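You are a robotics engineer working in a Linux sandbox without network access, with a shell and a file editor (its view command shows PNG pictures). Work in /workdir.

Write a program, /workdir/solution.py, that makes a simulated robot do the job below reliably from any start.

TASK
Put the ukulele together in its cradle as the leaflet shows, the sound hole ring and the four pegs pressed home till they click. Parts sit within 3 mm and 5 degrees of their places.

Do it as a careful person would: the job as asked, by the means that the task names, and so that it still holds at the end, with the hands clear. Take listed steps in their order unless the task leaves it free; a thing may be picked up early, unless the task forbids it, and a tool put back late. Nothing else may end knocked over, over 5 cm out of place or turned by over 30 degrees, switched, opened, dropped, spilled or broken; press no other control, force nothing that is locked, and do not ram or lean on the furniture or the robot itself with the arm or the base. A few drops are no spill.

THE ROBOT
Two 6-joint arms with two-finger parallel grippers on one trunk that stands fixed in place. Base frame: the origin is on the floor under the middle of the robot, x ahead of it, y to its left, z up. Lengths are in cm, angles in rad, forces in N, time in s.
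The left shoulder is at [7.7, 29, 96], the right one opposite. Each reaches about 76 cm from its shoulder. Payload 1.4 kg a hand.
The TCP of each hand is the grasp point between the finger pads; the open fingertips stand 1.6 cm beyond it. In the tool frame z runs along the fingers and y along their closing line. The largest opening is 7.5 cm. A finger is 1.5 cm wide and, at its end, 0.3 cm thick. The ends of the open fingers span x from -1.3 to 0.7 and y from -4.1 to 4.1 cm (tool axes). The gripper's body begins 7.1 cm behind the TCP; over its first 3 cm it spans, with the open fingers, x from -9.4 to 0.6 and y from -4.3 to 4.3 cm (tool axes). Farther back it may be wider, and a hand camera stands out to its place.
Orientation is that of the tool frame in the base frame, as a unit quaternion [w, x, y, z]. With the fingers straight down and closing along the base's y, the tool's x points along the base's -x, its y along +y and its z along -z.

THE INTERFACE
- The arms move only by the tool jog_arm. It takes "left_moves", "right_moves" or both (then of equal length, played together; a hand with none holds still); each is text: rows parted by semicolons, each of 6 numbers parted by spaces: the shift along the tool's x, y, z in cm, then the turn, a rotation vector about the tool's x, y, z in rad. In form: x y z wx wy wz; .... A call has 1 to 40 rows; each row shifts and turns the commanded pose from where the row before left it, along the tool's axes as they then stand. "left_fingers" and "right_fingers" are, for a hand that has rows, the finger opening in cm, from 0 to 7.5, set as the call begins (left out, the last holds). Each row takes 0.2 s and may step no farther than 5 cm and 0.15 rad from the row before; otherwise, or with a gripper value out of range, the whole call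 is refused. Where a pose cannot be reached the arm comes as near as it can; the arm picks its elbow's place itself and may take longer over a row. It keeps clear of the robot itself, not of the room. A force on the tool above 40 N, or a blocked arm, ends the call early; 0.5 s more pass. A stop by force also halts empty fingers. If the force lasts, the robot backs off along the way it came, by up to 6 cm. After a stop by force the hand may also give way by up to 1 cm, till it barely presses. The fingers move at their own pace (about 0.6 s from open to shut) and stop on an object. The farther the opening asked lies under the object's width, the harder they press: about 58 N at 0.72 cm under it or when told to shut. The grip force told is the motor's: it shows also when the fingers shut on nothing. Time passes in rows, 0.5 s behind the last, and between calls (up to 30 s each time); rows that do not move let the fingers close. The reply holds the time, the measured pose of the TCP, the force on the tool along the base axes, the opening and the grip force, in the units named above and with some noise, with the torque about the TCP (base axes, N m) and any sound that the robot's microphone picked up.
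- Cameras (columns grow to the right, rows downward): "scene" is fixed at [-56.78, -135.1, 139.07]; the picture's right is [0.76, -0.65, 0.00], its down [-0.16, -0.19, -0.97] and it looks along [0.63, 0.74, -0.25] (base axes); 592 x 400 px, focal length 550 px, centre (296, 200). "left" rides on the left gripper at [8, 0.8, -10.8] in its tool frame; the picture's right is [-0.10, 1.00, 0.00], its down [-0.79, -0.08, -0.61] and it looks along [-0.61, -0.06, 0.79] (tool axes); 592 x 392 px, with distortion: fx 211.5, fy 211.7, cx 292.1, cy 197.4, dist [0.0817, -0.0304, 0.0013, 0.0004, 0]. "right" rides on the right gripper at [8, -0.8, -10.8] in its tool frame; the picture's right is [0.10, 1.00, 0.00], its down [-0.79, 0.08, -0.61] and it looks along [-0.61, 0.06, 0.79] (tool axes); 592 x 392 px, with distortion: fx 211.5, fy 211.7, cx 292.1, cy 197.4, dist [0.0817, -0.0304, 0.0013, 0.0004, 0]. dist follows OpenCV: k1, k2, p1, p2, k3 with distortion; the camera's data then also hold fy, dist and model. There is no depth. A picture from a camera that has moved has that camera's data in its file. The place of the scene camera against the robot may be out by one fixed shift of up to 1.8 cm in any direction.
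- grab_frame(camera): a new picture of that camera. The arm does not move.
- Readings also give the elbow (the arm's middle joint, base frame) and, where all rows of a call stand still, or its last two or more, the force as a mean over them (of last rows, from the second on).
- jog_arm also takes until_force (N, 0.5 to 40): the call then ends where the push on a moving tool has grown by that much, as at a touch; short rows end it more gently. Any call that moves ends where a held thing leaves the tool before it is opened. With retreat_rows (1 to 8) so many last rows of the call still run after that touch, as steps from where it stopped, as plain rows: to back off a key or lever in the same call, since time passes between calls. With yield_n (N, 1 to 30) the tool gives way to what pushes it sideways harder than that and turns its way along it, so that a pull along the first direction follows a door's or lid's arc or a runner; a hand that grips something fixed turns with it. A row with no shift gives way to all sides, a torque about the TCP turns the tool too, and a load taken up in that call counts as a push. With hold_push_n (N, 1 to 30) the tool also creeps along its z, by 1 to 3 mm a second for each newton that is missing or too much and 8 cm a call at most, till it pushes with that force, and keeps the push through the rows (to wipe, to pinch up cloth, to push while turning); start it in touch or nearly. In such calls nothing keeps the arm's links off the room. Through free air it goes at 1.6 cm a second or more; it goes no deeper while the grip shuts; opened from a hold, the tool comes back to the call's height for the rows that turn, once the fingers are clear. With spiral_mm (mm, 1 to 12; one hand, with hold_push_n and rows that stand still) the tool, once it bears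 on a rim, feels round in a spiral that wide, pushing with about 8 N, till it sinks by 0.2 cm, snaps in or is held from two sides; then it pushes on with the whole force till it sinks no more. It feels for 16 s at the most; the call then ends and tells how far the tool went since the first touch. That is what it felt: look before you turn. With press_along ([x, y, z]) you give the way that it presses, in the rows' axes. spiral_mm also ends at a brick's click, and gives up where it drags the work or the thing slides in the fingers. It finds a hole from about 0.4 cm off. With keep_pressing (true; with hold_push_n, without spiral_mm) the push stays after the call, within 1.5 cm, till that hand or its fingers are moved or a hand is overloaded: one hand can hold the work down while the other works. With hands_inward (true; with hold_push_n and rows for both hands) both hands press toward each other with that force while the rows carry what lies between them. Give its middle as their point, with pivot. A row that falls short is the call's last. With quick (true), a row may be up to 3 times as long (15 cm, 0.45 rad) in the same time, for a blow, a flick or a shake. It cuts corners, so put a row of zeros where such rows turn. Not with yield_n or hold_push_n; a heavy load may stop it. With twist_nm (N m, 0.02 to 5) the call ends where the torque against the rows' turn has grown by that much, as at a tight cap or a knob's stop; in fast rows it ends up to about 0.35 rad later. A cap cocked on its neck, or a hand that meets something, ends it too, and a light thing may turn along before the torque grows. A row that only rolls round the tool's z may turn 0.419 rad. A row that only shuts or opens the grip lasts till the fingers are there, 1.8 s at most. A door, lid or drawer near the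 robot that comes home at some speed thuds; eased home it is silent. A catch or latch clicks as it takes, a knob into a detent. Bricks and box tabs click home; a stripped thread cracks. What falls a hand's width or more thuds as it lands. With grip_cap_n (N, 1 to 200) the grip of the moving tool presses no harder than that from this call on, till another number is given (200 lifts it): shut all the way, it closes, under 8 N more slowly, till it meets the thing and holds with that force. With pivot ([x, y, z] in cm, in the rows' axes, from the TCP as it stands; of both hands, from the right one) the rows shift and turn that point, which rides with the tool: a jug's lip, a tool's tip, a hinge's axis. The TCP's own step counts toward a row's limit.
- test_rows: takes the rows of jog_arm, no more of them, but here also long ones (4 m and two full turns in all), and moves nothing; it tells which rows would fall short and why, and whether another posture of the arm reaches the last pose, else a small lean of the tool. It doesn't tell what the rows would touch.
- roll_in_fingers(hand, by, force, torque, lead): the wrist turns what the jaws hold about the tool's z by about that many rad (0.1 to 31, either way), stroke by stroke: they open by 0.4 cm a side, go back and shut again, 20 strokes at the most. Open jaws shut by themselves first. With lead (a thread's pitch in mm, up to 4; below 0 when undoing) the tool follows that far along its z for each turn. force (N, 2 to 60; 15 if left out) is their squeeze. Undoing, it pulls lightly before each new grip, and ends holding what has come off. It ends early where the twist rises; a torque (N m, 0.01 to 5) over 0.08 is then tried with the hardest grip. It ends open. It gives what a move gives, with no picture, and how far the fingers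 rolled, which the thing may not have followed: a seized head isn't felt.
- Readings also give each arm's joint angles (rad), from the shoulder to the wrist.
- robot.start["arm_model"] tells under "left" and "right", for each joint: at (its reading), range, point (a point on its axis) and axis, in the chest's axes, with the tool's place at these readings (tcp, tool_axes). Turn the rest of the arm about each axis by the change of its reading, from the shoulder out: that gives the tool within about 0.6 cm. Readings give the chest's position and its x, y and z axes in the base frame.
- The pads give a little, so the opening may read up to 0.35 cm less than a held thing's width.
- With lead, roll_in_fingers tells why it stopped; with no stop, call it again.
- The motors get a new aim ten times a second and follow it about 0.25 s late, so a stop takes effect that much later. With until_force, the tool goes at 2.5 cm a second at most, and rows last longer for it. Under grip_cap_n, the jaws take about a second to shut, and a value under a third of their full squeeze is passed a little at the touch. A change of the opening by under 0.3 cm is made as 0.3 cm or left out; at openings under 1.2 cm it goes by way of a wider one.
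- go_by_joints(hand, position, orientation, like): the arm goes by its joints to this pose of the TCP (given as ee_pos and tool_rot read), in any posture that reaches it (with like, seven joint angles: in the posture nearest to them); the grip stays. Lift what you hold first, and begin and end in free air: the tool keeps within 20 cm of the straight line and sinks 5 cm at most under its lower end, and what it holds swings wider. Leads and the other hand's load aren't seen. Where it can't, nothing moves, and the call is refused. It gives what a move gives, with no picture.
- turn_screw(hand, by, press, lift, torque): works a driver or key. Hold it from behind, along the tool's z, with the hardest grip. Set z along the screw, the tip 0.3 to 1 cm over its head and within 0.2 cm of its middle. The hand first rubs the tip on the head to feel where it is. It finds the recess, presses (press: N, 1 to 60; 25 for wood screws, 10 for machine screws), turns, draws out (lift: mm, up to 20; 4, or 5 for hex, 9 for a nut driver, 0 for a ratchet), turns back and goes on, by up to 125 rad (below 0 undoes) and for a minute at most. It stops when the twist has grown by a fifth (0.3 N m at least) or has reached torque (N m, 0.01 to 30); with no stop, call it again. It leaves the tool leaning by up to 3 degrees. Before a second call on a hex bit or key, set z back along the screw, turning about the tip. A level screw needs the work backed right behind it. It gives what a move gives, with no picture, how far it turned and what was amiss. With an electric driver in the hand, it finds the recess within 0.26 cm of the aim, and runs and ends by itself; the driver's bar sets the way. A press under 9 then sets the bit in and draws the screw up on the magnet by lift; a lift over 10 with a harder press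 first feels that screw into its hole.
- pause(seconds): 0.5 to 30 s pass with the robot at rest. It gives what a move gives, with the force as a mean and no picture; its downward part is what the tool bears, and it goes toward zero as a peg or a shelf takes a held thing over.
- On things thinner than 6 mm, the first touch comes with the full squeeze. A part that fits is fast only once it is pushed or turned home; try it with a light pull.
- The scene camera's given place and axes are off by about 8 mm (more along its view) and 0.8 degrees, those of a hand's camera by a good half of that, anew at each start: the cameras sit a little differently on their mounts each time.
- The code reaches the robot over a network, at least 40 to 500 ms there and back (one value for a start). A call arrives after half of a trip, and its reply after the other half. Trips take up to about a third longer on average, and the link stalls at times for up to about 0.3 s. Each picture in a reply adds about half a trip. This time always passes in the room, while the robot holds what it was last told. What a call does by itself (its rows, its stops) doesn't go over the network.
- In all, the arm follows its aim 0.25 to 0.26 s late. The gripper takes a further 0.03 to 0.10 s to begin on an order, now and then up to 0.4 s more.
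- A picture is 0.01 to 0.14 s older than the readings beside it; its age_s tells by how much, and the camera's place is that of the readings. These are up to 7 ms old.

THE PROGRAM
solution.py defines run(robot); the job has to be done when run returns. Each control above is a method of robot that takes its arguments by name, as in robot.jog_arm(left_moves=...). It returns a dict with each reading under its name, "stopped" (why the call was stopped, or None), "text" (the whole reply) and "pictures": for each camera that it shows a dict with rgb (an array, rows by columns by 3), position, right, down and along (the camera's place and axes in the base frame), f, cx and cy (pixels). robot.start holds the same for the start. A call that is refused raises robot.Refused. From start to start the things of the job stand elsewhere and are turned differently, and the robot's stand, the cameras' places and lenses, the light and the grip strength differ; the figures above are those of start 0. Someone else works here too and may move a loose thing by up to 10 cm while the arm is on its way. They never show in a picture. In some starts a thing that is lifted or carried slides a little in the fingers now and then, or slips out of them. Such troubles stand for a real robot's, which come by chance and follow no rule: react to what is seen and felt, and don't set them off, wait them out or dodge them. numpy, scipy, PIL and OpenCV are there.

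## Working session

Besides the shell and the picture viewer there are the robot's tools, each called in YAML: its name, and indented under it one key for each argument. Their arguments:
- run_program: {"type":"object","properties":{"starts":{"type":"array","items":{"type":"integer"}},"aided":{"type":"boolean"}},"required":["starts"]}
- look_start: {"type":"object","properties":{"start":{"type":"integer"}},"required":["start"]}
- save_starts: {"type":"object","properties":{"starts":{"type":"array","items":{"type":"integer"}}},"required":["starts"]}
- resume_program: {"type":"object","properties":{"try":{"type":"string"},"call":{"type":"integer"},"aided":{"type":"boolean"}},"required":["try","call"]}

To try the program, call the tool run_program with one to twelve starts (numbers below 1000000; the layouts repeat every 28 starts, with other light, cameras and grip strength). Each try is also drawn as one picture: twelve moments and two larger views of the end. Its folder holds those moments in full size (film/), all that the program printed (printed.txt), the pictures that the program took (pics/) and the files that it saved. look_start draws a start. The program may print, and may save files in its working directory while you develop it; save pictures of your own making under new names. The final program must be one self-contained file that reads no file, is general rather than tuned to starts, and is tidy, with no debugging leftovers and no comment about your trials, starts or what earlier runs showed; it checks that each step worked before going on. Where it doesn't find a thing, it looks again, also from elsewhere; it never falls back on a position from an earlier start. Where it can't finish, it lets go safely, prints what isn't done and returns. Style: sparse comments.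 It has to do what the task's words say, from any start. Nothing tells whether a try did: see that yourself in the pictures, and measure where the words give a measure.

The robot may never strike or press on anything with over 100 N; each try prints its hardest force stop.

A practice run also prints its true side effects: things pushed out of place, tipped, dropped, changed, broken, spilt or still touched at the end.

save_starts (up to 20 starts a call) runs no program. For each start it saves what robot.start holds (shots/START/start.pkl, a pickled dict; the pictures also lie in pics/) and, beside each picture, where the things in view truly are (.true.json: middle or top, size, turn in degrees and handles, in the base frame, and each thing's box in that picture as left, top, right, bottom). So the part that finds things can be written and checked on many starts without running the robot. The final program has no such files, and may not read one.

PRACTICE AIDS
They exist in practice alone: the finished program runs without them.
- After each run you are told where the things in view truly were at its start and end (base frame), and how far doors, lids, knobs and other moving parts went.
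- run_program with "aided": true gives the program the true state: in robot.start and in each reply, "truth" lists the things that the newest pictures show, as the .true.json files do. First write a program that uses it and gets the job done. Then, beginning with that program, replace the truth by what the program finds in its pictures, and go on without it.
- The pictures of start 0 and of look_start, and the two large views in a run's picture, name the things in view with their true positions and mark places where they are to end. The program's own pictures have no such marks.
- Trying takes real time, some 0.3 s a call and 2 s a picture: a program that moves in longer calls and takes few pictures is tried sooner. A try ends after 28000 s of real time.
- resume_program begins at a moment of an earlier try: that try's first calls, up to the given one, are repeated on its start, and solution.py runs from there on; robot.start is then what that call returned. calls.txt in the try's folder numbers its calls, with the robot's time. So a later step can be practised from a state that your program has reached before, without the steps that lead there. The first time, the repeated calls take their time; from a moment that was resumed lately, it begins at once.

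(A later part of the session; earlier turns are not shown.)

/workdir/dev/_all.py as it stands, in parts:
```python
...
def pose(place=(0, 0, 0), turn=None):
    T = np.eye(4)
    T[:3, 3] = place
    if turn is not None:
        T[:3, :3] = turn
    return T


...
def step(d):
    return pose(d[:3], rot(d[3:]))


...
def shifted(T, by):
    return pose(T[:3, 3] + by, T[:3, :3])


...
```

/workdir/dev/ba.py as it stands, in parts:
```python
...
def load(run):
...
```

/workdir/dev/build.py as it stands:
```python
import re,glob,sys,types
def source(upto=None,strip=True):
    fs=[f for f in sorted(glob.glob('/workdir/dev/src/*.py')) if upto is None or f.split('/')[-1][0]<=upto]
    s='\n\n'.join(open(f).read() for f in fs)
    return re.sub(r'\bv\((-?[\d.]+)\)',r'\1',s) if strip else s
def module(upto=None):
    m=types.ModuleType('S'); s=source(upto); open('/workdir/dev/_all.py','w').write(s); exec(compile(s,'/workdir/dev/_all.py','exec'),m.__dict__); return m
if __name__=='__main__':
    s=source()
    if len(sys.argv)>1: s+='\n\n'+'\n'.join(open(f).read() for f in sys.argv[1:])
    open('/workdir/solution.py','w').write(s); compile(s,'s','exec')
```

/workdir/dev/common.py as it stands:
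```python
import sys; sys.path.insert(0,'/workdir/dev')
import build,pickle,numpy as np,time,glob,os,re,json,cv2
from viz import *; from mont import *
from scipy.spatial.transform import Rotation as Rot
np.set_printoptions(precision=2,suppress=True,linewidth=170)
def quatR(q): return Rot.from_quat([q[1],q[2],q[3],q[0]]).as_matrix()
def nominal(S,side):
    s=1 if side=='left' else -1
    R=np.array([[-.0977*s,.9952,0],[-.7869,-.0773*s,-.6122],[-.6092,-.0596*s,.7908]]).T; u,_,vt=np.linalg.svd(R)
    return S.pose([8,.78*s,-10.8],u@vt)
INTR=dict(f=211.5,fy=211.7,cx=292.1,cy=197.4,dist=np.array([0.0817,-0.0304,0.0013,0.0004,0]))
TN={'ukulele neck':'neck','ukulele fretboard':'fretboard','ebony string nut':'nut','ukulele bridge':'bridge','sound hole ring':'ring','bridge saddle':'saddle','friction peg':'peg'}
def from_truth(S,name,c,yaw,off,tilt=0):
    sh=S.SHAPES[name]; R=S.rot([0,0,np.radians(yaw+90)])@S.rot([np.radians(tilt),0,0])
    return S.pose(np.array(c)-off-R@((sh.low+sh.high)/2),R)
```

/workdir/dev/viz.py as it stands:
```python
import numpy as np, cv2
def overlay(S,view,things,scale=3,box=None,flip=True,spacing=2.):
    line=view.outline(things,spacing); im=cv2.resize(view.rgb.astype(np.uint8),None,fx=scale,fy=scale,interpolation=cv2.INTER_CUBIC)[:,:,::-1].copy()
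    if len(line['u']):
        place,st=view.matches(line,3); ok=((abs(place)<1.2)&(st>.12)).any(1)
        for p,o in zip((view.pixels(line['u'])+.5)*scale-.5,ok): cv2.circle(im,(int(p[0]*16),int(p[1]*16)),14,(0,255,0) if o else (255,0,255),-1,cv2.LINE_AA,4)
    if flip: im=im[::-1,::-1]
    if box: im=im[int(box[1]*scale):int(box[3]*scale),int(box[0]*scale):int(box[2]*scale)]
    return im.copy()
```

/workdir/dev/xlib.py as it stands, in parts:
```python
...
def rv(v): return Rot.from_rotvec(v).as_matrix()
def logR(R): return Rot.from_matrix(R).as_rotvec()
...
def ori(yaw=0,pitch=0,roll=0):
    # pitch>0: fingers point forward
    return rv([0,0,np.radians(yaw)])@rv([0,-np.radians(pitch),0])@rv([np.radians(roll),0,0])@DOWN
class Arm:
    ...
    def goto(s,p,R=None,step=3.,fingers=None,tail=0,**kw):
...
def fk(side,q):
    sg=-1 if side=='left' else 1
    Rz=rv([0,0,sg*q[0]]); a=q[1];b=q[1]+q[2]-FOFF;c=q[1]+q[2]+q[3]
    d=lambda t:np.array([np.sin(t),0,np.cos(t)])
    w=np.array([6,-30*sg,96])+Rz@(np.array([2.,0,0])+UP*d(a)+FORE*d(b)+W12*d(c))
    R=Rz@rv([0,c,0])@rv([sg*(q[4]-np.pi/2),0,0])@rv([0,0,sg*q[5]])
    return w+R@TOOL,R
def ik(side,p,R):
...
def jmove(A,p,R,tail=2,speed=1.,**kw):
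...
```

View /workdir/dev/m.png

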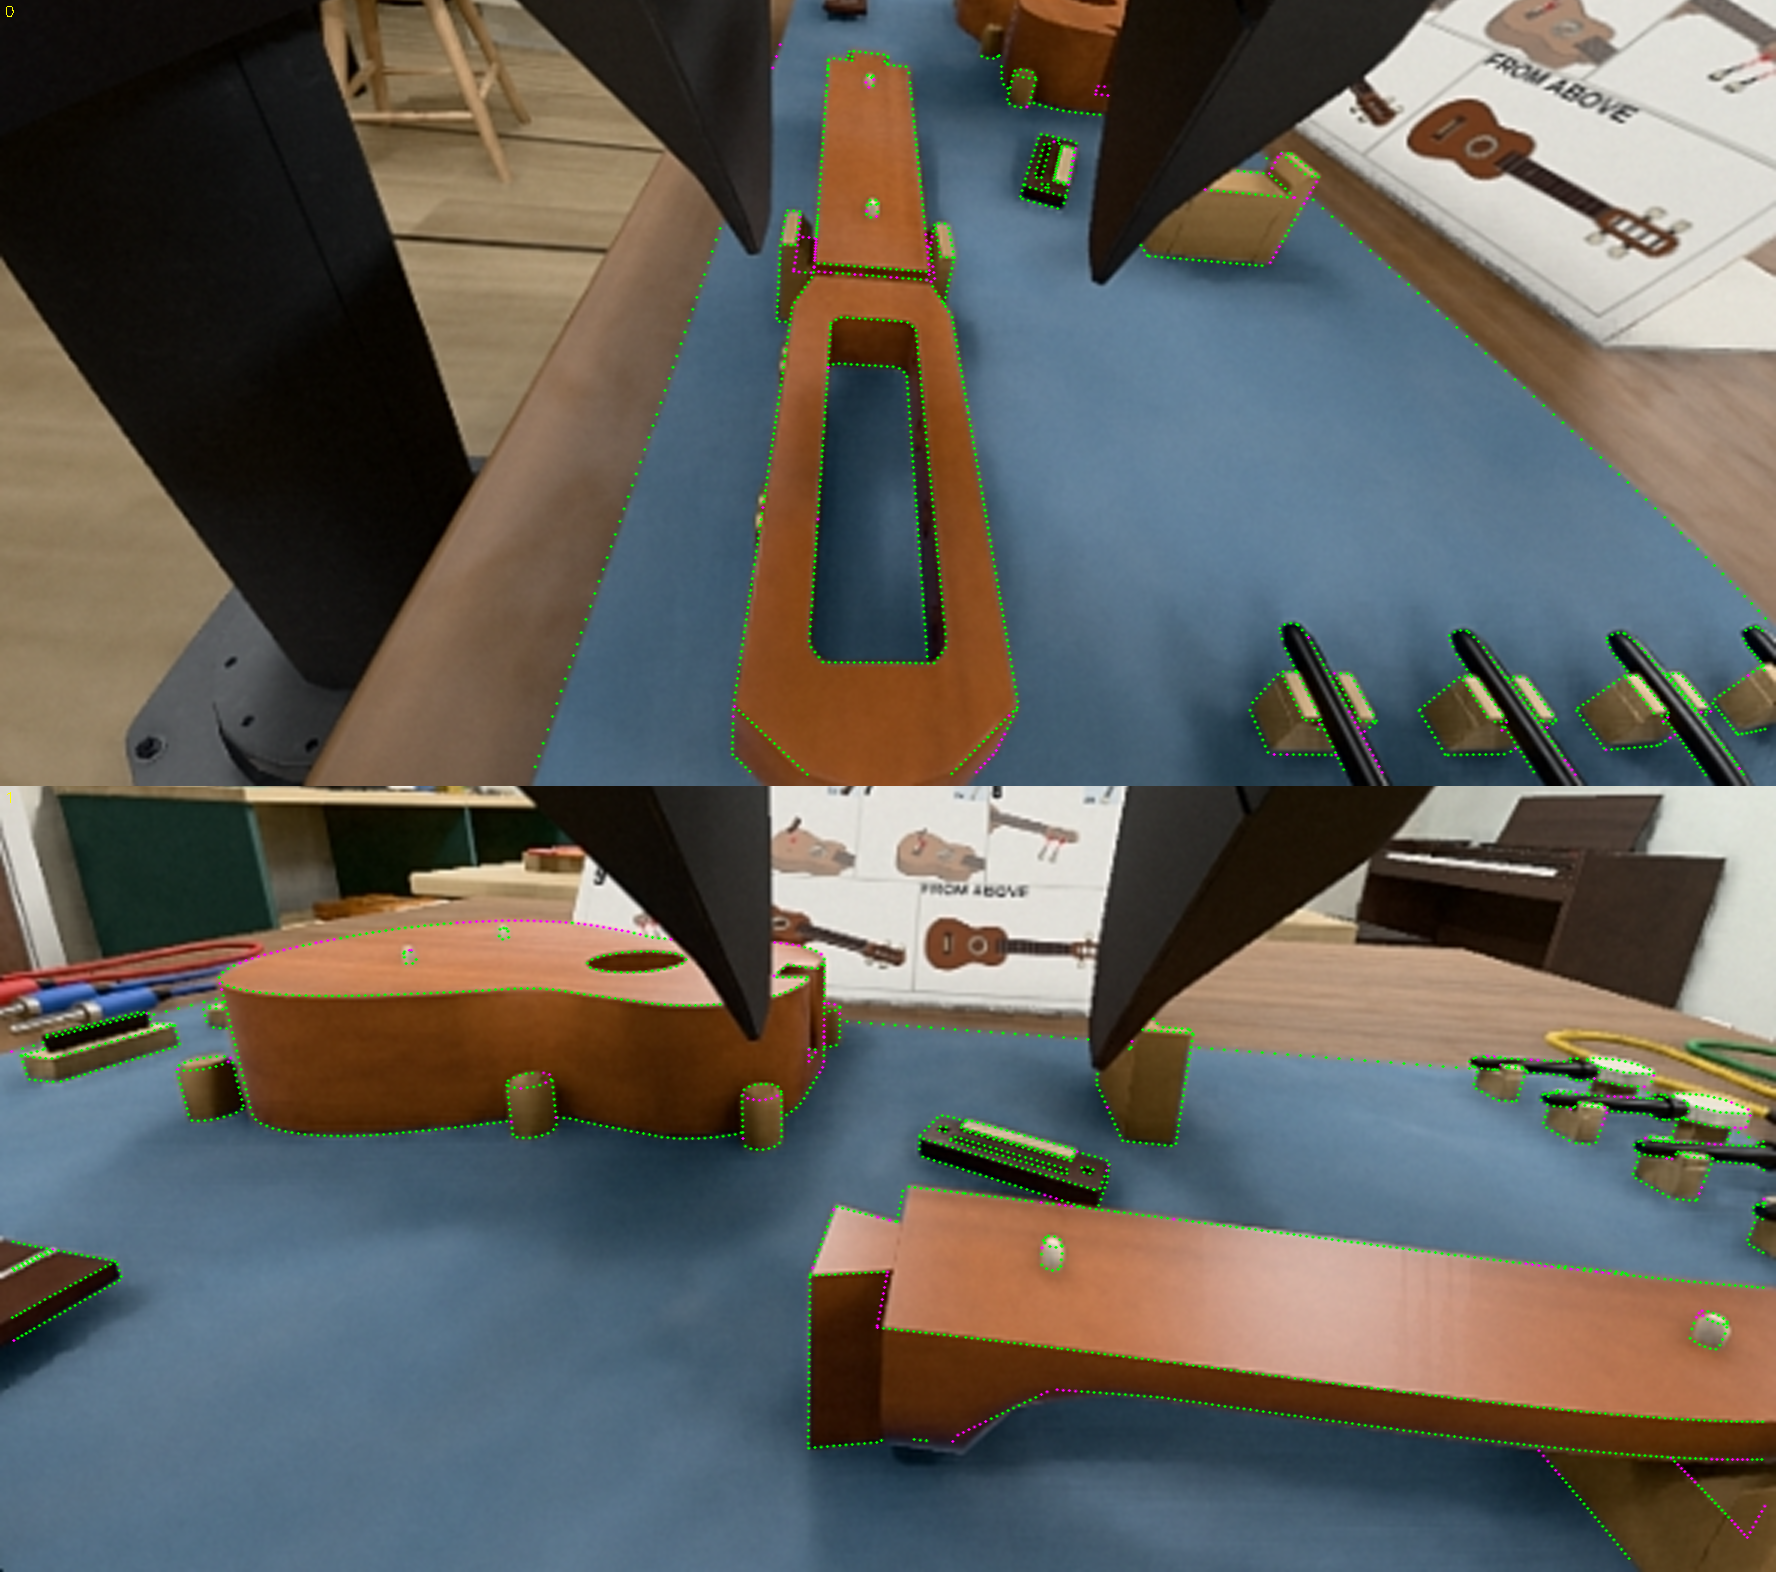

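View /workdir/dev/m2.png

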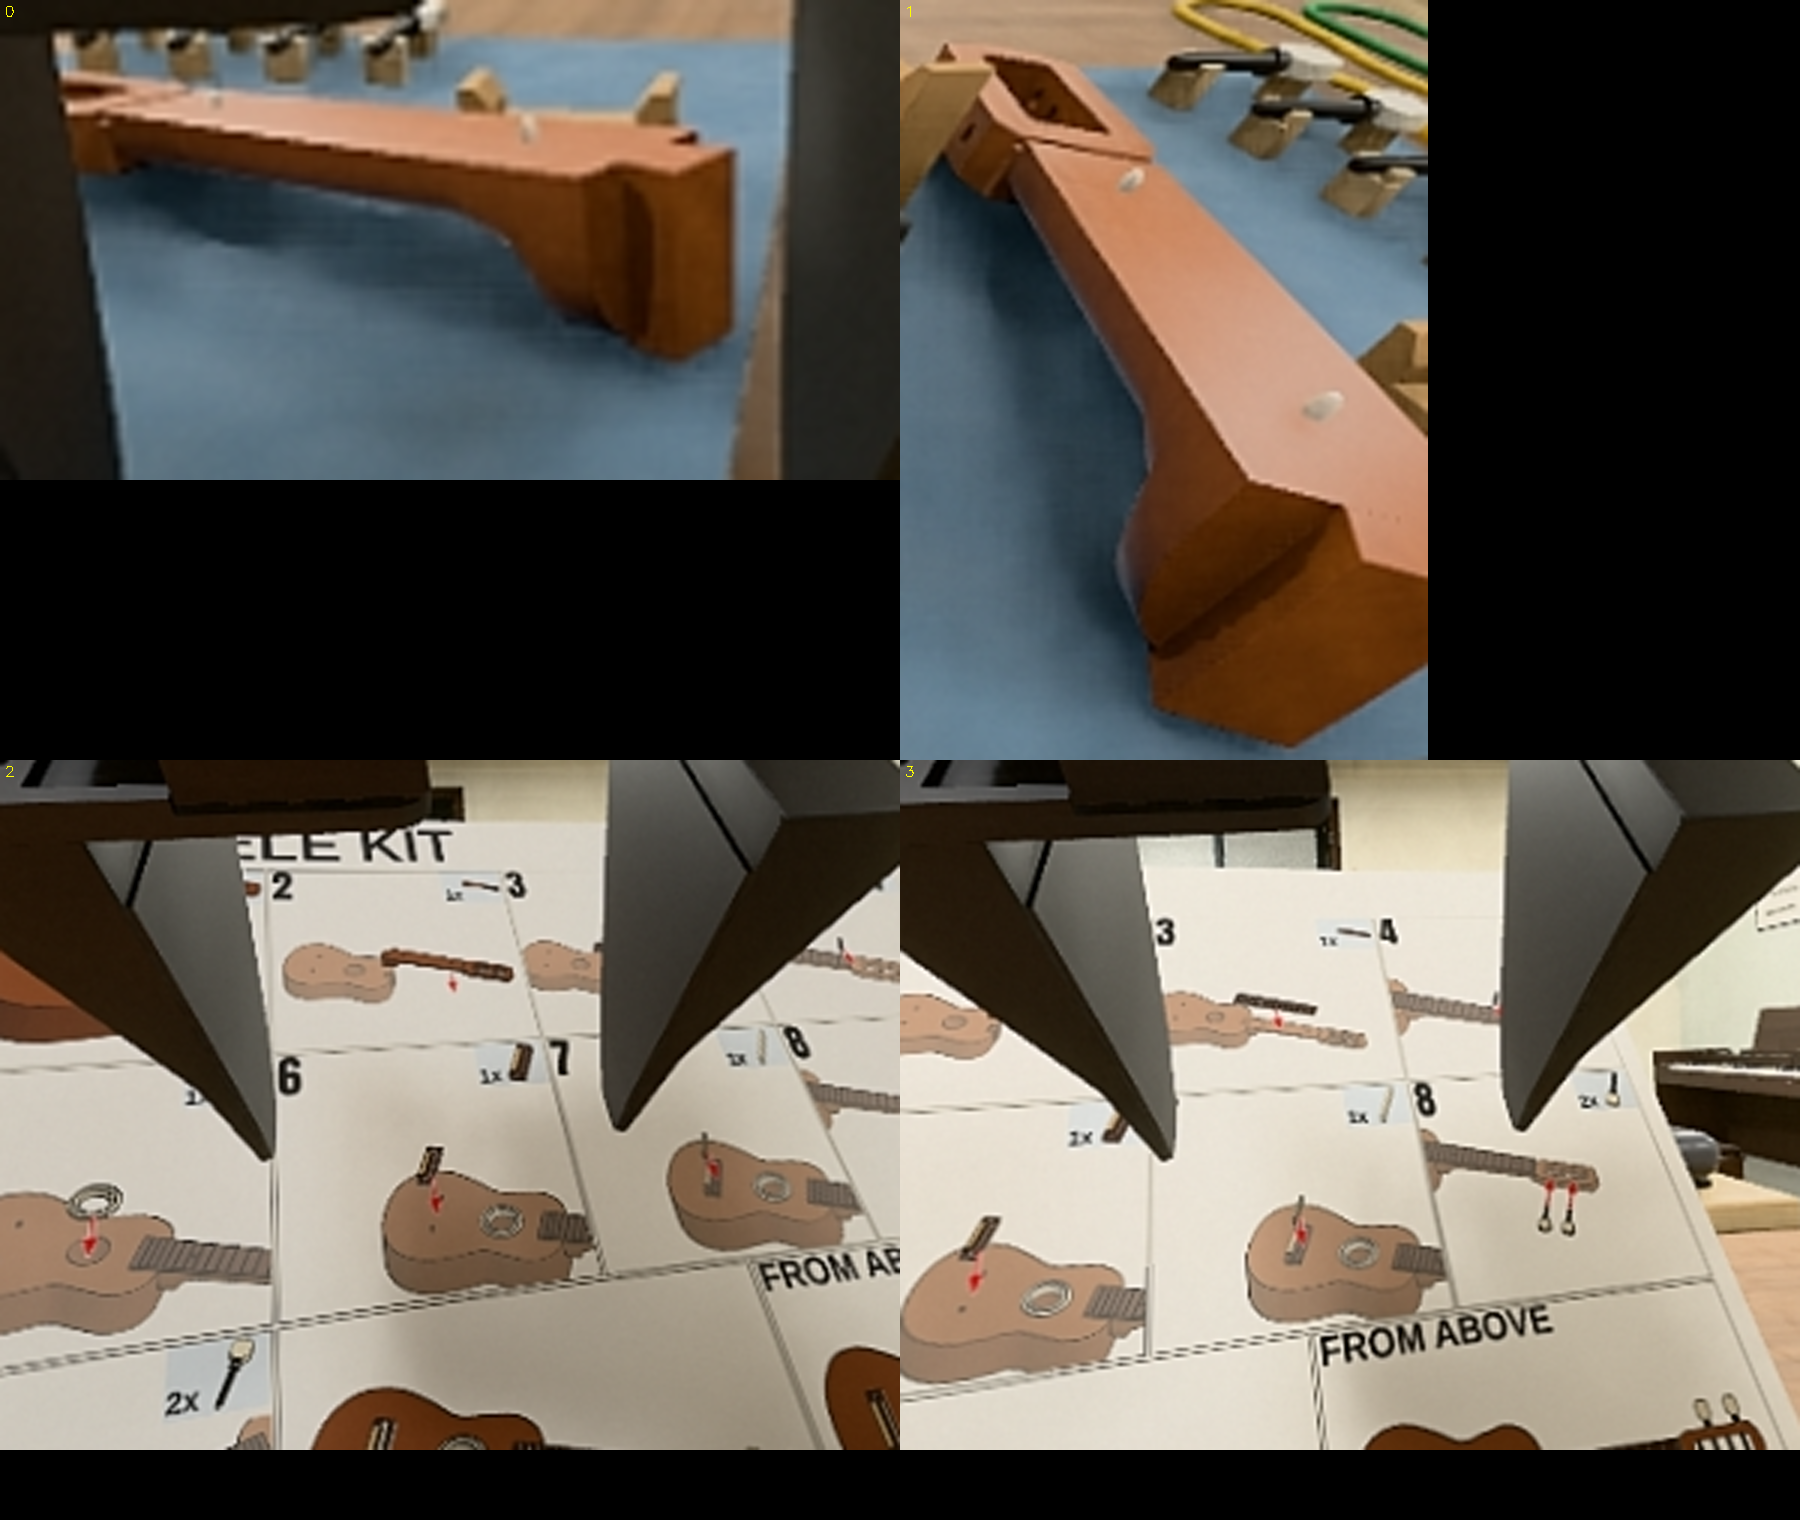

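```bash
cd /workdir; cat > dev/kin1.py <<'E'
from common import *
from xlib import fk,ik
from scipy.optimize import least_squares
S=build.module('c')
V2=pickle.load(open('dev/views2.pkl','rb'))
for run,off,side in(('runs/008_start181',(48,23,74.9),'left'),('runs/009_start27',(58,13,74.9),'right')):
    B=pickle.load(open(run+'/ba.pkl','rb')); N=[n for n in B if n in V2]
    Q=np.array([np.delete(B[n]['last'][side+'_joint angles'],2) for n in N]); T=[V2[n][0] for n in N]
    def grav(q):
        # torque-like lever of three point masses
        e=1e-4; h=lambda q:(lambda p,R:(p-R@[4.4,0,12])[2]*1.0+.6*26.4*np.cos(q[1])+.3*25*np.cos(q[1]+q[2]-.24))(*fk(side,q))
        return np.array([(h(q+e*np.eye(6)[j])-h(q))/e for j in range(6)])
    G=np.array([grav(q) for q in Q])
    def res(x,mode):
        r=[]
        for q,g,t in zip(Q,G,T):
            dq=x[:6]+(x[15:21]*g/30 if mode>0 else 0)+(x[21:27]*(q-Q.mean(0)) if mode>1 else 0)
            A=S.pose(*fk(side,q+dq))@S.step(x[9:15]); A=S.shifted(A,-np.array(off)-x[6:9]); d=S.gap(A,t); r.append(d*[10,10,10,200,200,200])
        return np.r_[np.ravel(r),x[:6]/.06,x[6:9]/1,x[9:12]/.2,x[12:15]/.01,x[15:21]/.05,x[21:27]/.03]
    for mode in(0,1,2):
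        x=least_squares(res,np.zeros(27),args=(mode,)).x; r=res(x,mode)[:6*len(N)].reshape(-1,6)/[10,10,10,200*S.DEG,200*S.DEG,200*S.DEG]
        print(side,mode,'rms',r.std(0),'off',x[:6]/S.DEG,'base',x[6:9],'tool',x[9:12],x[12:15]/S.DEG,'\n   sag',x[15:21]/S.DEG,'lin',x[21:27]*100)
    for n,q,t,rr in zip(N,Q,T,r):
        qt=ik(side,t[:3,3]+off,t[:3,:3])[0]; print(n,q,(qt-q)/S.DEG,rr)
E
python dev/kin1.py
```

```text
left 0 rms [0.06 0.07 0.07 0.33 0.24 0.18] off [-0.49 -0.35  0.4  -2.32 -1.95 -0.68] base [ 0.87 -0.18 -0.  ] tool [-0.02  0.   -0.17] [ 0.21 -0.65  0.02] 
   sag [0. 0. 0. 0. 0. 0.] lin [0. 0. 0. 0. 0. 0.]
left 1 rms [0.06 0.07 0.06 0.34 0.2  0.18] off [-0.48 -1.31  0.75 -2.22 -1.93 -0.66] base [ 0.81 -0.19  0.12] tool [-0.01 -0.01 -0.12] [ 0.23 -0.57  0.02] 
   sag [-0.   -0.34  0.23 -1.23  1.04  0.  ] lin [0. 0. 0. 0. 0. 0.]
left 2 rms [0.05 0.07 0.06 0.34 0.19 0.17] off [-0.47 -0.41  0.97 -2.61 -1.92 -0.64] base [ 0.76 -0.21  0.03] tool [ 0.02 -0.01 -0.15] [ 0.23 -0.49  0.03] 
   sag [-0.    0.19  0.17 -1.52  0.18 -0.  ] lin [ 0.08  0.88 -0.28  0.13  0.95  0.04]
b0 [0.18 0.41 1.42 1.06 1.61 0.18] [-0.42 -3.16  3.85 -3.58 -2.07 -0.9 ] [-0.03 -0.11 -0.03  0.04  0.01  0.26]
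b2 [0.21 0.83 1.13 1.02 1.61 0.2 ] [-0.47 -3.46  5.78 -5.1  -1.93 -0.94] [ 0.02  0.    0.08 -0.1  -0.04  0.26]
b3 [0.02 0.78 1.21 0.99 1.58 0.03] [-0.69 -2.98  4.71 -4.27 -1.9  -1.01] [-0.    0.02  0.03 -0.29  0.21  0.13]
b4 [0.34 0.76 1.19 1.15 1.82 1.38] [-0.25 -3.33  5.18 -4.54 -1.33 -0.46] [-0.06  0.09  0.01  0.07 -0.02 -0.07]
b6 [-0.29  0.6   1.41  0.96  1.55 -0.12] [-0.97 -2.41  2.9  -2.9  -1.99 -1.22] [-0.09 -0.03 -0.14 -0.28  0.43  0.06]
f0 [-0.17  0.25  2.04  0.87  1.57 -0.16] [-1.57 -2.79  2.95 -3.22 -2.66 -1.6 ] [ 0.01  0.03  0.01  0.35 -0.13 -0.15]
f1 [-0.44  0.23  2.36  0.24  1.43 -0.41] [-1.95 -2.43  2.71 -3.02 -3.24 -1.94] [-0.01 -0.05  0.01  0.22 -0.27 -0.05]
f2 [0.07 0.14 2.47 0.19 1.59 0.07] [-0.89 -3.1   3.11 -3.1  -2.18 -1.04] [-0.02  0.01 -0.04 -0.1  -0.09 -0.01]
g0 [0.4  0.34 2.25 0.54 1.57 0.39] [-0.3  -2.55  3.08 -3.43 -1.56 -0.26] [-0.04  0.12  0.03 -0.44  0.05 -0.24]
g2 [ 0.47 -0.2   2.41  0.59  1.6   0.1 ] [ 0.56 -3.3   2.3  -1.99 -1.32 -0.04] [-0.02 -0.13  0.04 -0.4   0.13  0.3 ]
n0 [-0.33  0.7   1.55  0.63  1.54 -0.14] [-1.43 -2.41  3.77 -4.02 -3.32 -1.46] [-0.01 -0.05  0.07  0.78 -0.11 -0.1 ]
n1 [-0.31  0.67  1.62  0.84  1.23 -1.52] [-1.66 -2.03  2.75 -2.81 -2.66 -1.91] [ 0.13  0.06 -0.14 -0.35 -0.   -0.02]
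n2 [-0.28  0.64  1.59  0.73  1.84  0.91] [-0.8  -3.2   4.87 -5.09 -1.53 -1.06] [ 0.09  0.08 -0.02  0.31 -0.35 -0.16]
r0 [-0.34  0.41  2.15  0.16  1.51 -0.14] [-1.51 -2.21  3.03 -3.45 -2.96 -1.37] [ 0.03 -0.03  0.04  0.25  0.05 -0.2 ]
right 0 rms [0.09 0.09 0.08 0.24 0.21 0.14] off [-0.19 -0.29  0.61 -4.7  -0.79 -2.66] base [ 1.72 -0.02 -0.29] tool [ 0.1   0.04 -0.08] [-0.01  0.04 -0.1 ] 
   sag [0. 0. 0. 0. 0. 0.] lin [0. 0. 0. 0. 0. 0.]
right 1 rms [0.07 0.08 0.09 0.23 0.19 0.14] off [-0.22 -1.46  0.64 -4.5  -0.79 -2.69] base [ 1.64 -0.06 -0.08] tool [ 0.08  0.04 -0.06] [-0.01  0.06 -0.1 ] 
   sag [-0.   -0.36 -0.14 -0.18 -0.57  0.  ] lin [0. 0. 0. 0. 0. 0.]
right 2 rms [0.04 0.06 0.06 0.16 0.19 0.14] off [-0.15 -0.31  1.09 -4.81 -0.79 -2.63] base [ 1.92  0.06 -0.4 ] tool [ 0.11  0.04 -0.02] [ 0.02  0.04 -0.1 ] 
   sag [-0.   -0.19  0.83 -1.22  0.11  0.  ] lin [-0.92 -1.   -0.96 -0.34 -0.42 -0.17]
c0 [ 0.33  0.86  1.11  0.65  1.57 -0.01] [ 0.45 -4.6   7.3  -6.5  -0.32 -2.15] [-0.1  -0.06  0.01  0.06  0.48  0.02]
c1 [ 0.41  0.51  1.41  0.7   1.44 -0.25] [ 0.72 -4.    5.59 -5.92 -0.12 -1.83] [-0.01 -0.03  0.12  0.04  0.12  0.06]
c2 [ 0.48  0.75  1.38  0.26  1.42 -0.15] [ 0.81 -4.44  6.83 -6.65  0.41 -2.2 ] [ 0.02 -0.03 -0.11  0.31  0.13 -0.22]
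k0 [0.3  0.34 1.59 1.05 1.62 0.29] [ 0.73 -4.25  4.84 -5.05 -0.63 -1.84] [ 0.02  0.02 -0.08 -0.05  0.02 -0.  ]
k1 [0.58 0.73 1.38 0.78 1.63 0.23] [ 1.12 -3.87  5.86 -6.11 -0.19 -1.45] [ 0.01  0.03 -0.02  0.18  0.2  -0.11]
k2 [0.6  0.73 1.36 1.13 1.9  1.84] [ 1.28 -3.79  6.2  -6.63 -0.52 -1.  ] [ 0.   -0.07  0.12 -0.25 -0.36  0.22]
k3 [0.65 0.5  1.85 0.29 1.92 0.56] [ 1.5  -3.15  4.03 -4.64  0.23 -1.31] [ 0.04  0.02 -0.01  0.11 -0.01 -0.25]
k4 [0.33 0.52 1.7  0.68 1.66 0.33] [ 0.86 -4.01  5.27 -5.6  -0.43 -1.9 ] [-0.    0.07 -0.05  0.04  0.03 -0.18]
k5 [0.03 0.55 1.68 0.72 1.58 0.03] [ 0.04 -4.16  5.72 -5.99 -0.72 -2.61] [-0.04  0.02 -0.01  0.03  0.07  0.02]
k6 [ 0.03  0.27  2.31 -0.09  1.58  0.03] [-0.08 -4.18  4.57 -4.85 -0.86 -2.66] [ 0.03 -0.03 -0.02 -0.06 -0.11  0.08]
k7 [ 0.04  0.41  1.89  0.76  1.24 -1.34] [-0.23 -4.13  5.15 -5.6  -0.73 -2.77] [ 0.01  0.   -0.02  0.01 -0.04 -0.01]
p0 [-0.1   0.79  1.35  0.65  1.52 -0.1 ] [-0.19 -4.67  7.7  -7.58 -1.1  -2.88] [-0.06  0.13  0.08 -0.23 -0.22 -0.  ]
p1 [-0.12  0.62  1.81  0.06  1.5  -0.1 ] [-0.28 -3.77  5.62 -6.17 -1.05 -2.84] [-0.06  0.06  0.04 -0.09 -0.06  0.1 ]
p2 [-0.08  0.93  1.07  1.09  1.23 -1.46] [-0.54 -5.8  10.02 -8.83 -0.9  -3.01] [ 0.06  0.02 -0.05  0.26 -0.18  0.03]
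p3 [-0.11  0.92  1.12  0.96  1.87  1.08] [-0.24 -5.42  9.35 -8.6  -1.22 -3.17] [ 0.05 -0.02  0.01 -0.28  0.15 -0.05]
p4 [-0.1   0.8   1.07  1.03  1.55 -0.1 ] [-0.49 -5.86  9.6  -8.29 -1.01 -2.89] [ 0.06 -0.13 -0.   -0.06 -0.21  0.29]
```

```bash
cd /workdir
cat > solution.py <<'E'
import sys; sys.path.insert(0,'/workdir/dev')
from xlib import *
def rows(side,qs):
    P=[fk(side,q) for q in qs]
    return ';'.join(' '.join('%.6f'%v for v in [*(a[1].T@(b[0]-a[0])),*logR(a[1].T@b[1])]) for a,b in zip(P,P[1:]))
def run(robot):
    L=Arm(robot,'left');R=Arm(robot,'right')
    jmove(L,[50,25,90],ori(0,20)); jmove(R,[36,-25,88],ori(10,10))
    q={a.side:ik(a.side,a.p,a.R)[0] for a in(L,R)}; log=[]
    def go(ds):
        r=robot.jog_arm(**{s+'_moves':rows(s,[q[s]]+[q[s]+d for d in ds]) for s in q})
        for s in q: q[s]=q[s]+ds[-1]
        log.append((dict(q),{k:v for k,v in r.items() if k!='pictures'})); return r
    for d in [.02]+[.003]*3+[0]+[-.003]*14+[0]+[.003]*14+[-.04,.04,-.02,.02]: r=go([np.full(6,d)])
    print(r['text'])
    for k in range(3):
        A=np.linspace(.022,0,14); go([np.full(6,a*(-1)**(i+k)) for i,a in enumerate(A) for _ in range(2)])
    pickle.dump(log,open('log.pkl','wb'))
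E
```

```text
(no output)
```

run_program:
  starts: [27,13]

```text
start 27: the program ran to its end; ended at 55 s after 43 calls; force stops 0; side effects: none; picture: runs/012_start27/film.png
truly, at the start (base frame, cm): ukulele neck middle [41.5, -19.2, 77.2], turned -90.0 degrees; ukulele fretboard middle [40.0, 25.0, 76.0], turned -90.0 degrees; ebony string nut middle [54.5, 33.5, 76.2], turned -90.0 degrees; ukulele bridge middle [52.0, -8.2, 75.4], turned 159.0 degrees; sound hole ring middle [47.7, 40.2, 75.1], turned 129.0 degrees; friction peg middle [51.3, -35.0, 76.5], turned 0.0 degrees; friction peg middle [55.5, -35.0, 76.5], turned 0.0 degrees; friction peg middle [59.7, -35.0, 76.5], turned 0.0 degrees; friction peg middle [63.9, -35.0, 76.5], turned 0.0 degrees; ukulele work board middle [51.5, -1.0, 76.9], turned -90.0 degrees; ukulele body middle [58.0, 13.0, 78.0], turned -90.0 degrees; yellow patch plug middle [60.5, -49.4, 74.7], turned -90.0 degrees; yellow patch plug middle [60.5, -45.2, 74.7], turned -90.0 degrees; green patch plug middle [60.5, -53.6, 74.7], turned -90.0 degrees; green patch plug middle [60.5, -57.8, 74.7], turned -90.0 degrees
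truly, at the end (base frame, cm): ukulele neck middle [41.5, -19.2, 77.2], turned -90.0 degrees; ukulele fretboard middle [40.0, 25.0, 76.0], turned -90.0 degrees; ebony string nut middle [54.5, 33.5, 76.2], turned -90.0 degrees; ukulele bridge middle [52.0, -8.2, 75.4], turned 159.0 degrees; sound hole ring middle [47.7, 40.2, 75.1], turned 129.0 degrees; friction peg middle [51.3, -35.0, 76.5], turned 0.0 degrees; friction peg middle [55.5, -35.0, 76.5], turned 0.0 degrees; friction peg middle [59.7, -35.0, 76.5], turned 0.0 degrees; friction peg middle [63.9, -35.0, 76.5], turned 0.0 degrees; ukulele body middle [58.0, 13.0, 78.0], turned -90.0 degrees; blue patch plug middle [60.5, 43.2, 74.7], turned -90.0 degrees; ukulele work board middle [51.5, -1.0, 76.9], turned -90.0 degrees; blue patch plug middle [60.5, 47.4, 74.7], turned -90.0 degrees; red patch plug middle [60.5, 51.6, 74.7], turned -90.0 degrees; blue pedal lead middle [71.4, 45.3, 74.3]; yellow patch plug middle [60.5, -45.2, 74.7], turned -90.0 degrees
time_s: 35.9
left_ee_pos: [48.49, 24.5, 88.65]
left_tool_rot: [0.142, 0.0, 0.99, 0.013]
left_contact_force: [0.9, 0.6, 0.2]
left_wrist_torque: [0.01, 0.01, -0.03]
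left_opening: 7.51
left_finger_force: 0.0
left_joint angles: [0.14, 0.55, 0.0, 1.484, 0.829, 1.634, 0.131]
left_elbow: [21.59, 27.8, 118.52]
right_ee_pos: [34.57, -24.83, 87.05]
right_tool_rot: [0.055, -0.086, 0.995, -0.005]
right_contact_force: [-1.4, -0.6, 0.3]
right_wrist_torque: [0.06, -0.01, 0.04]
right_opening: 7.51
right_finger_force: 0.1
right_joint angles: [0.19, 0.222, 0.0, 2.012, 0.798, 1.593, 0.016]
right_elbow: [13.59, -28.51, 121.8]
left joints allow a turn about the tool's z of: [2.269, -1.92]
right joints allow a turn about the tool's z of: [2.094, -2.094]
chest position: [-0.01, 0.01, 96.01]
chest axes: [[1.0, 0.0, 0.0], [0.0, 1.0, 0.0], [0.0, 0.0, 1.0]]

start 13: the program ran to its end; ended at 63 s after 43 calls; force stops 0; side effects: none; picture: runs/012_start13/film.png
truly, at the start (base frame, cm): ukulele neck middle [40.6, -7.2, 76.2], turned -27.0 degrees; ukulele fretboard middle [30.0, 35.0, 76.0], turned -90.0 degrees; ebony string nut middle [44.5, 43.5, 76.2], turned -90.0 degrees; ukulele bridge middle [26.7, 18.5, 75.4], turned 11.0 degrees; bridge saddle middle [49.8, 41.2, 75.4], turned 61.0 degrees; sound hole ring middle [37.7, 41.2, 75.4], turned 74.0 degrees; friction peg middle [41.3, -25.0, 76.5], turned 0.0 degrees; friction peg middle [45.5, -25.0, 76.5], turned 0.0 degrees; friction peg middle [49.7, -25.0, 76.5], turned 0.0 degrees; friction peg middle [53.9, -25.0, 76.5], turned 0.0 degrees; ukulele body middle [48.0, 23.0, 78.0], turned -90.0 degrees; ukulele work board middle [41.5, 9.0, 76.9], turned -90.0 degrees; green patch plug middle [50.5, -43.6, 74.7], turned -90.0 degrees; yellow patch plug middle [50.5, -39.4, 74.7], turned -90.0 degrees; green patch plug middle [50.5, -47.8, 74.7], turned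 -90.0 degrees; yellow patch plug middle [50.5, -35.2, 74.7], turned -90.0 degrees
truly, at the end (base frame, cm): ukulele neck middle [40.6, -7.2, 76.2], turned -27.0 degrees; ukulele fretboard middle [30.0, 35.0, 76.0], turned -90.0 degrees; ebony string nut middle [44.5, 43.5, 76.2], turned -90.0 degrees; ukulele bridge middle [26.7, 18.5, 75.4], turned 11.0 degrees; bridge saddle middle [49.8, 41.2, 75.4], turned 61.0 degrees; sound hole ring middle [37.7, 41.2, 75.4], turned 74.0 degrees; friction peg middle [41.3, -25.0, 76.5], turned 0.0 degrees; friction peg middle [45.5, -25.0, 76.5], turned 0.0 degrees; friction peg middle [49.7, -25.0, 76.5], turned 0.0 degrees; friction peg middle [53.9, -25.0, 76.5], turned 0.0 degrees; ukulele body middle [48.0, 23.0, 78.0], turned -90.0 degrees; ukulele work board middle [41.5, 9.0, 76.9], turned -90.0 degrees; yellow patch plug middle [50.5, -35.2, 74.7], turned -90.0 degrees; yellow patch plug middle [50.5, -39.4, 74.7], turned -90.0 degrees; green patch plug middle [50.5, -43.6, 74.7], turned -90.0 degrees; ukulele kit leaflet middle [73.1, 9.4, 87.3], turned -83.0 degrees
time_s: 43.9
left_ee_pos: [48.74, 24.42, 88.41]
left_tool_rot: [0.144, -0.002, 0.99, 0.012]
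left_contact_force: [-1.7, 0.9, 0.1]
left_wrist_torque: [-0.03, -0.04, -0.05]
left_opening: 7.51
left_finger_force: 0.1
left_joint angles: [0.141, 0.559, 0.0, 1.48, 0.82, 1.634, 0.134]
left_elbow: [21.78, 27.81, 118.42]
right_ee_pos: [34.34, -25.03, 86.93]
right_tool_rot: [0.055, -0.086, 0.995, -0.007]
right_contact_force: [1.3, 0.4, 0.4]
right_wrist_torque: [0.02, 0.03, -0.01]
right_opening: 7.51
right_finger_force: 0.1
right_joint angles: [0.185, 0.213, 0.0, 2.026, 0.792, 1.593, 0.01]
right_elbow: [13.52, -28.6, 121.8]
left joints allow a turn about the tool's z of: [2.269, -1.92]
right joints allow a turn about the tool's z of: [2.094, -2.094]
chest position: [0.01, -0.01, 95.97]
chest axes: [[1.0, 0.0, 0.0], [0.0, 1.0, 0.0], [0.0, 0.0, 1.0]]
```

```bash
cd /workdir; python - <<'E'
import pickle,numpy as np
np.set_printoptions(precision=0,suppress=True,linewidth=200)
A=pickle.load(open('runs/012_start27/log.pkl','rb'));B=pickle.load(open('runs/012_start13/log.pkl','rb'))
print(A[0][1]['left_tool_rot'],A[0][1]['left_ee_pos'],A[0][1]['left_joint angles'])
for i,((q,a),(_,b)) in enumerate(zip(A,B)):
    f=lambda r,s:' '.join('%4d'%round(v) for v in (q[s]-np.delete(r[s+'_joint angles'],2))*1000)
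    print('%2d %4d'%(i,round((q['left'][0]-A[0][0]['left'][0])*1000)),'|',f(a,'left'),'|',f(a,'right'),'|',f(b,'left'),'|',f(b,'right'),'|',np.array(a['left_contact_force']))
E
```

```text
[0.154, -0.001, 0.988, 0.009] [48.95, 24.62, 89.17] [0.134, 0.541, 0.0, 1.478, 0.819, 1.628, 0.126]
 0    0 |    3   13    4    0    3    4 |   10    9    5    3    8   13 |   11    9    7    2   11    8 |   -6   12    6   -2    1   -3 | [1. 0. 1.]
 1    3 |    2   14   -6    5    2    0 |    6    6    4    3    2    2 |    7   12    5    5    7    9 |   -3    8    4   -1    2    0 | [-3. -0. -0.]
 2    6 |    3   15   -4    5    5    3 |    7    8    4    4    5    5 |    7   12    4    3    9    5 |    0    9    7    0    3    3 | [1. 1. 0.]
 3    9 |    3   13   -1    1    1    1 |    8    4    7    0    6    6 |    6   11    7    2    6    8 |    0    7    7    3    5    6 | [ 1. -1. -0.]
 4    9 |    3   11   -1    1    1    1 |    8    4    7    0    6    6 |    6   11    7    2    6    8 |    0    7    7    3    5    6 | [-0.  0.  1.]
 5    6 |    0   10   -6    3   -2   -2 |    5    1    4   -1    5    3 |    3    8    4   -4    3    0 |   -3    1    4    0    0    1 | [ 0. -1.  1.]
 6    3 |    0    7   -4    0   -1   -5 |    2   -2    1   -4    0   -2 |    2    4    1   -7    2   -1 |   -1   -2    4   -6   -1    0 | [ 2. -1. -0.]
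 7    0 |   -3    2   -5    0   -3   -4 |   -1   -5   -1   -7   -1   -5 |    1    1    0   -7    1   -4 |   -2   -5    1   -4   -4   -3 | [-2.  0. -0.]
 8   -3 |   -2   -1   -6   -3    0   -6 |   -2   -8   -4   -9   -4   -8 |    0   -1   -3   -3    0   -7 |   -2   -7   -2   -3   -2   -6 | [-2.  0. -2.]
 9   -6 |   -5   -4   -1   -7   -5   -9 |   -3  -11   -3   -8   -4   -2 |   -2   -4   -4    3   -3   -3 |   -3  -10   -3   -3   -7   -5 | [-2.  0. -2.]
10   -9 |   -3   -5   -4   -3   -1   -3 |   -3  -13   -4   -6   -7   -3 |   -1   -7   -4    0   -3   -6 |   -5   -9   -4   -1   -7   -8 | [0. 0. 0.]
11  -12 |   -2   -8   -1   -8   -1   -6 |   -4  -16   -6   -7   -8   -6 |   -2  -11    6  -10   -6   -9 |   -8  -12   -2   -4  -10  -10 | [-2. -0. -2.]
12  -15 |   -5  -11   -4   -8   -4   -9 |   -2  -12   -5   -5   -6   -7 |   -5  -13    1   -2   -5   -7 |   -5   -8   -5   -3   -9   -6 | [ 1. -1.  0.]
13  -18 |   -1  -12   -4   -5   -3  -10 |   -3  -13   -3   -6   -5   -2 |   -3  -16    0   -5   -3   -8 |   -5  -11   -1   -8  -10   -7 | [ 1. -0.  0.]
14  -21 |   -4  -15   -3  -10   -6   -6 |   -4  -12   -2   -7   -6   -5 |   -3  -17   -3   -5   -6   -8 |   -4   -9   -2    0   -8   -5 | [ 0.  0. -2.]
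15  -24 |   -4  -16   -3   -4   -7   -9 |   -4  -14   -5  -10   -9   -6 |    0  -13   -3   -4   -2   -4 |   -6  -12    0   -5  -11   -8 | [-2. -1. -2.]
16  -27 |   -2  -12   -6   -2   -3   -5 |   -3  -13   -5   -6   -7   -7 |   -3  -16   -6   -6   -5   -9 |   -3  -13    0   -8   -4   -2 | [ 1. -0. -1.]
17  -30 |   -3  -10   -5   -3   -5   -8 |   -3  -13   -3   -4   -7   -3 |   -5  -10   -9   -3   -6  -10 |   -1  -11   -3   -6   -3   -3 | [ 1.  0. -0.]
18  -33 |   -2  -10   -8    2   -2   -4 |   -4  -12   -4   -5  -10   -6 |   -4  -11   -5   -5   -6   -6 |   -4  -12   -2   -9   -6   -8 | [ 2. -1. -0.]
19  -33 |   -2  -10   -8    2   -4   -4 |   -4  -10   -4   -5  -10   -6 |   -4  -10   -5   -5   -6   -6 |   -4  -12   -2   -9   -6   -8 | [ 1.  0. -0.]
20  -30 |   -1   -5   -7    7   -1   -1 |   -1   -7   -1   -2   -3   -3 |   -1   -7    0   -5   -3   -3 |   -5   -6    1   -1   -5   -5 | [1. 0. 1.]
21  -27 |    0   -4   -2    0    2    2 |    0   -6    2   -5   -2    0 |    2   -4    1    0    0    0 |   -2   -3    0    4   -2   -2 | [-3.  0. -2.]
22  -24 |    1   -1    1   -1    0    5 |    5   -1    5    0    1    3 |    1   -1    2    3    1    3 |    0   -1    3   -2    1    1 | [-0.  0. -1.]
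23  -21 |    4    2    0   -3    3    3 |    3    2    6    3    2    6 |    3    1    0    4    1    3 |   -1    2    1    1    1    2 | [-2.  1. -1.]
24  -18 |    6    5    1    0    2    6 |    6    3    8    1    5    2 |    6    5   -2    7    6    6 |    2    5    4    3    5    5 | [0. 0. 1.]
25  -15 |    7    8   -1    3    7    9 |    5    2    9    2    5    3 |    5    7   -1    3    2    3 |    5    8    4    6    5    8 | [-2.  0.  1.]
26  -12 |    5   11    0    2    3    3 |    6    5    7    7    6    6 |    6   10    0    1    6    6 |    3    5    3    3    6    4 | [ 0. -0.  1.]
27   -9 |    4   13    0    5    2    4 |    6    5   10    3    7    7 |    4   11    3    4    2    8 |    4    8    3    6    6    5 | [-2. -0. -0.]
28   -6 |    7   12   -2    7    7    7 |    7    6   11    2    9    8 |    7    9    5    5    7    5 |    2   10    2    6    3    5 | [-1.  0.  0.]
29   -3 |    3   15   -3    8    1    3 |    7    6   10    4   10    3 |    8    8    8    3    8    8 |    0    6    5   -2    5    6 | [-0. -0.  0.]
30    0 |    3   11   -2    4    3    6 |    3    5   10    5    6    2 |    4    9    0    7    1    3 |    1    7    5    1    8    4 | [-3.  1. -1.]
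31    3 |    6   14   -2    7    2    2 |    4    6    9    3    7    5 |    7   12    1    9    6    6 |    4   10   -1    4   11    7 | [-1.  0.  0.]
32    6 |    5   15   -1    5    3    5 |    4    4    7   -1    8    7 |    9   12   -1    6    9    7 |    2   11    2    6    5    1 | [0. 0. 1.]
33    9 |    5   11    2   -3    6    8 |    1    5   10    2    5    6 |    5   11   -1    8    5    5 |    3    7    3    5    8    4 | [-1. -0.  0.]
34  -31 |   -6  -16  -10   -6   -4   -7 |   -7  -15   -5   -5   -4   -6 |    1  -23  -13    4    0    0 |    0   -5   -9   -7   -6   -1 | [-1.  0. -2.]
35    9 |    3   15   -3    4    3    6 |    0    9   10    3   -1    1 |    6    4   25    2    3    6 |   13   16    0    7    5   18 | [-3.  0. -0.]
36  -11 |   -5   -5   -9   -7   -3   -8 |   -5  -11   -5   -8   -5   -7 |   -1  -16    1   -4   -1   -8 |    0   -4  -13   -4   -2    3 | [-1. -1. -1.]
37    9 |    6   13    7   -1    6    8 |    5    5   14    3    5    4 |    5    4   11    8    6    5 |   10   14    0    9    5   10 | [1. 1. 0.]
38    9 |   -1    1   -5   -1   -4   -1 |    1   -3    5   -5   -1   -1 |   -1   -8   -1   -3    1   -2 |   -2    4    0    2   -1   -1 | [-1.  1. -1.]
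39    9 |    1    1   -5    1    3    1 |    0   -5    3   -2   -1   -1 |   -1    4  -10   11   -2   -4 |    0   -3    3   -5   -2    3 | [-1.  0. -0.]
40    9 |    1    1    0    1   -1    3 |    0   -2    3   -4   -1    1 |    1    3    0   -1    5   -2 |   -2   -3    3   -2   -1    3 | [ 2.  1. -0.]
```

```bash
cd /workdir
cat > solution.py <<'E'
import sys; sys.path.insert(0,'/workdir/dev')
from xlib import *
def run(robot):
    A=Arm(robot,'left'); log=[]
    def note(t):
        l=A.last; q=np.delete(l['left_joint angles'],2); c=ik('left',A.p,A.R)[0]
        log.append((t,c,q,l['left_contact_force'],l['left_wrist_torque'],l.get('left_mean force')))
        print(t,np.round((c-q)*1000).astype(int),l['left_ee_pos'],l['left_contact_force'],l['left_wrist_torque'],l['stopped'])
    jmove(A,[44,3,85],ori(0,10),left_fingers=0.); note('up')
    for z in(79,77,76,75.5,75,74.5,74): A.goto([44,3,z],step=1,tail=2); note('z%g'%z)
    p=A.p.copy()
    for d in([.5,0,0],[-.5,0,0],[0,.5,0],[0,-.5,0],[0,0,0]): A.goto(p+d,step=.5,tail=2); note(str(d))
    R=A.R.copy()
    for d in([.03,0,0],[-.03,0,0],[0,.03,0],[0,-.03,0],[0,0,.05],[0,0,0]): A.goto(p,rv(d)@R,tail=2); note(str(d))
    A.goto([44,3,79],tail=2); note('free')
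    A.last=robot.jog_arm(left_moves=';'.join(['0 0 0.3 0 0 0']*20),until_force=5); print(A.last['text'].split('\n')[0]); note('until')
    A.goto(A.p+[0,0,3],tail=2); note('up3')
    A.goto(A.p+[0,0,-2.5],tail=2); note('dn2.5')
    A.last=robot.jog_arm(left_moves=';'.join(['0 0 0 0 0 0']*25),hold_push_n=15); print(A.last['text'].split('\n')[0]); note('hold')
    A.goto(A.p,tail=2); note('still')
    A.goto(A.p+[0,0,4],tail=2); note('up4')
    q=Rot.from_matrix(ori(0,10)).as_quat()
    A.last=robot.go_by_joints(hand='left',position=[44,3,82],orientation=[q[3],*q[:3]],like=A.last['left_joint angles']); A.p=np.array([44,3,82.]); A.R=ori(0,10); note('gbj'); print(A.last['time_s'])
    A.goto(A.p+[0,0,1],tail=2); note('up1'); print(A.last['time_s'])
    A.goto(A.p+[0,0,-1],tail=2); note('dn1')
    pickle.dump(log,open('log.pkl','wb'))
E
```

```text
(no output)
```

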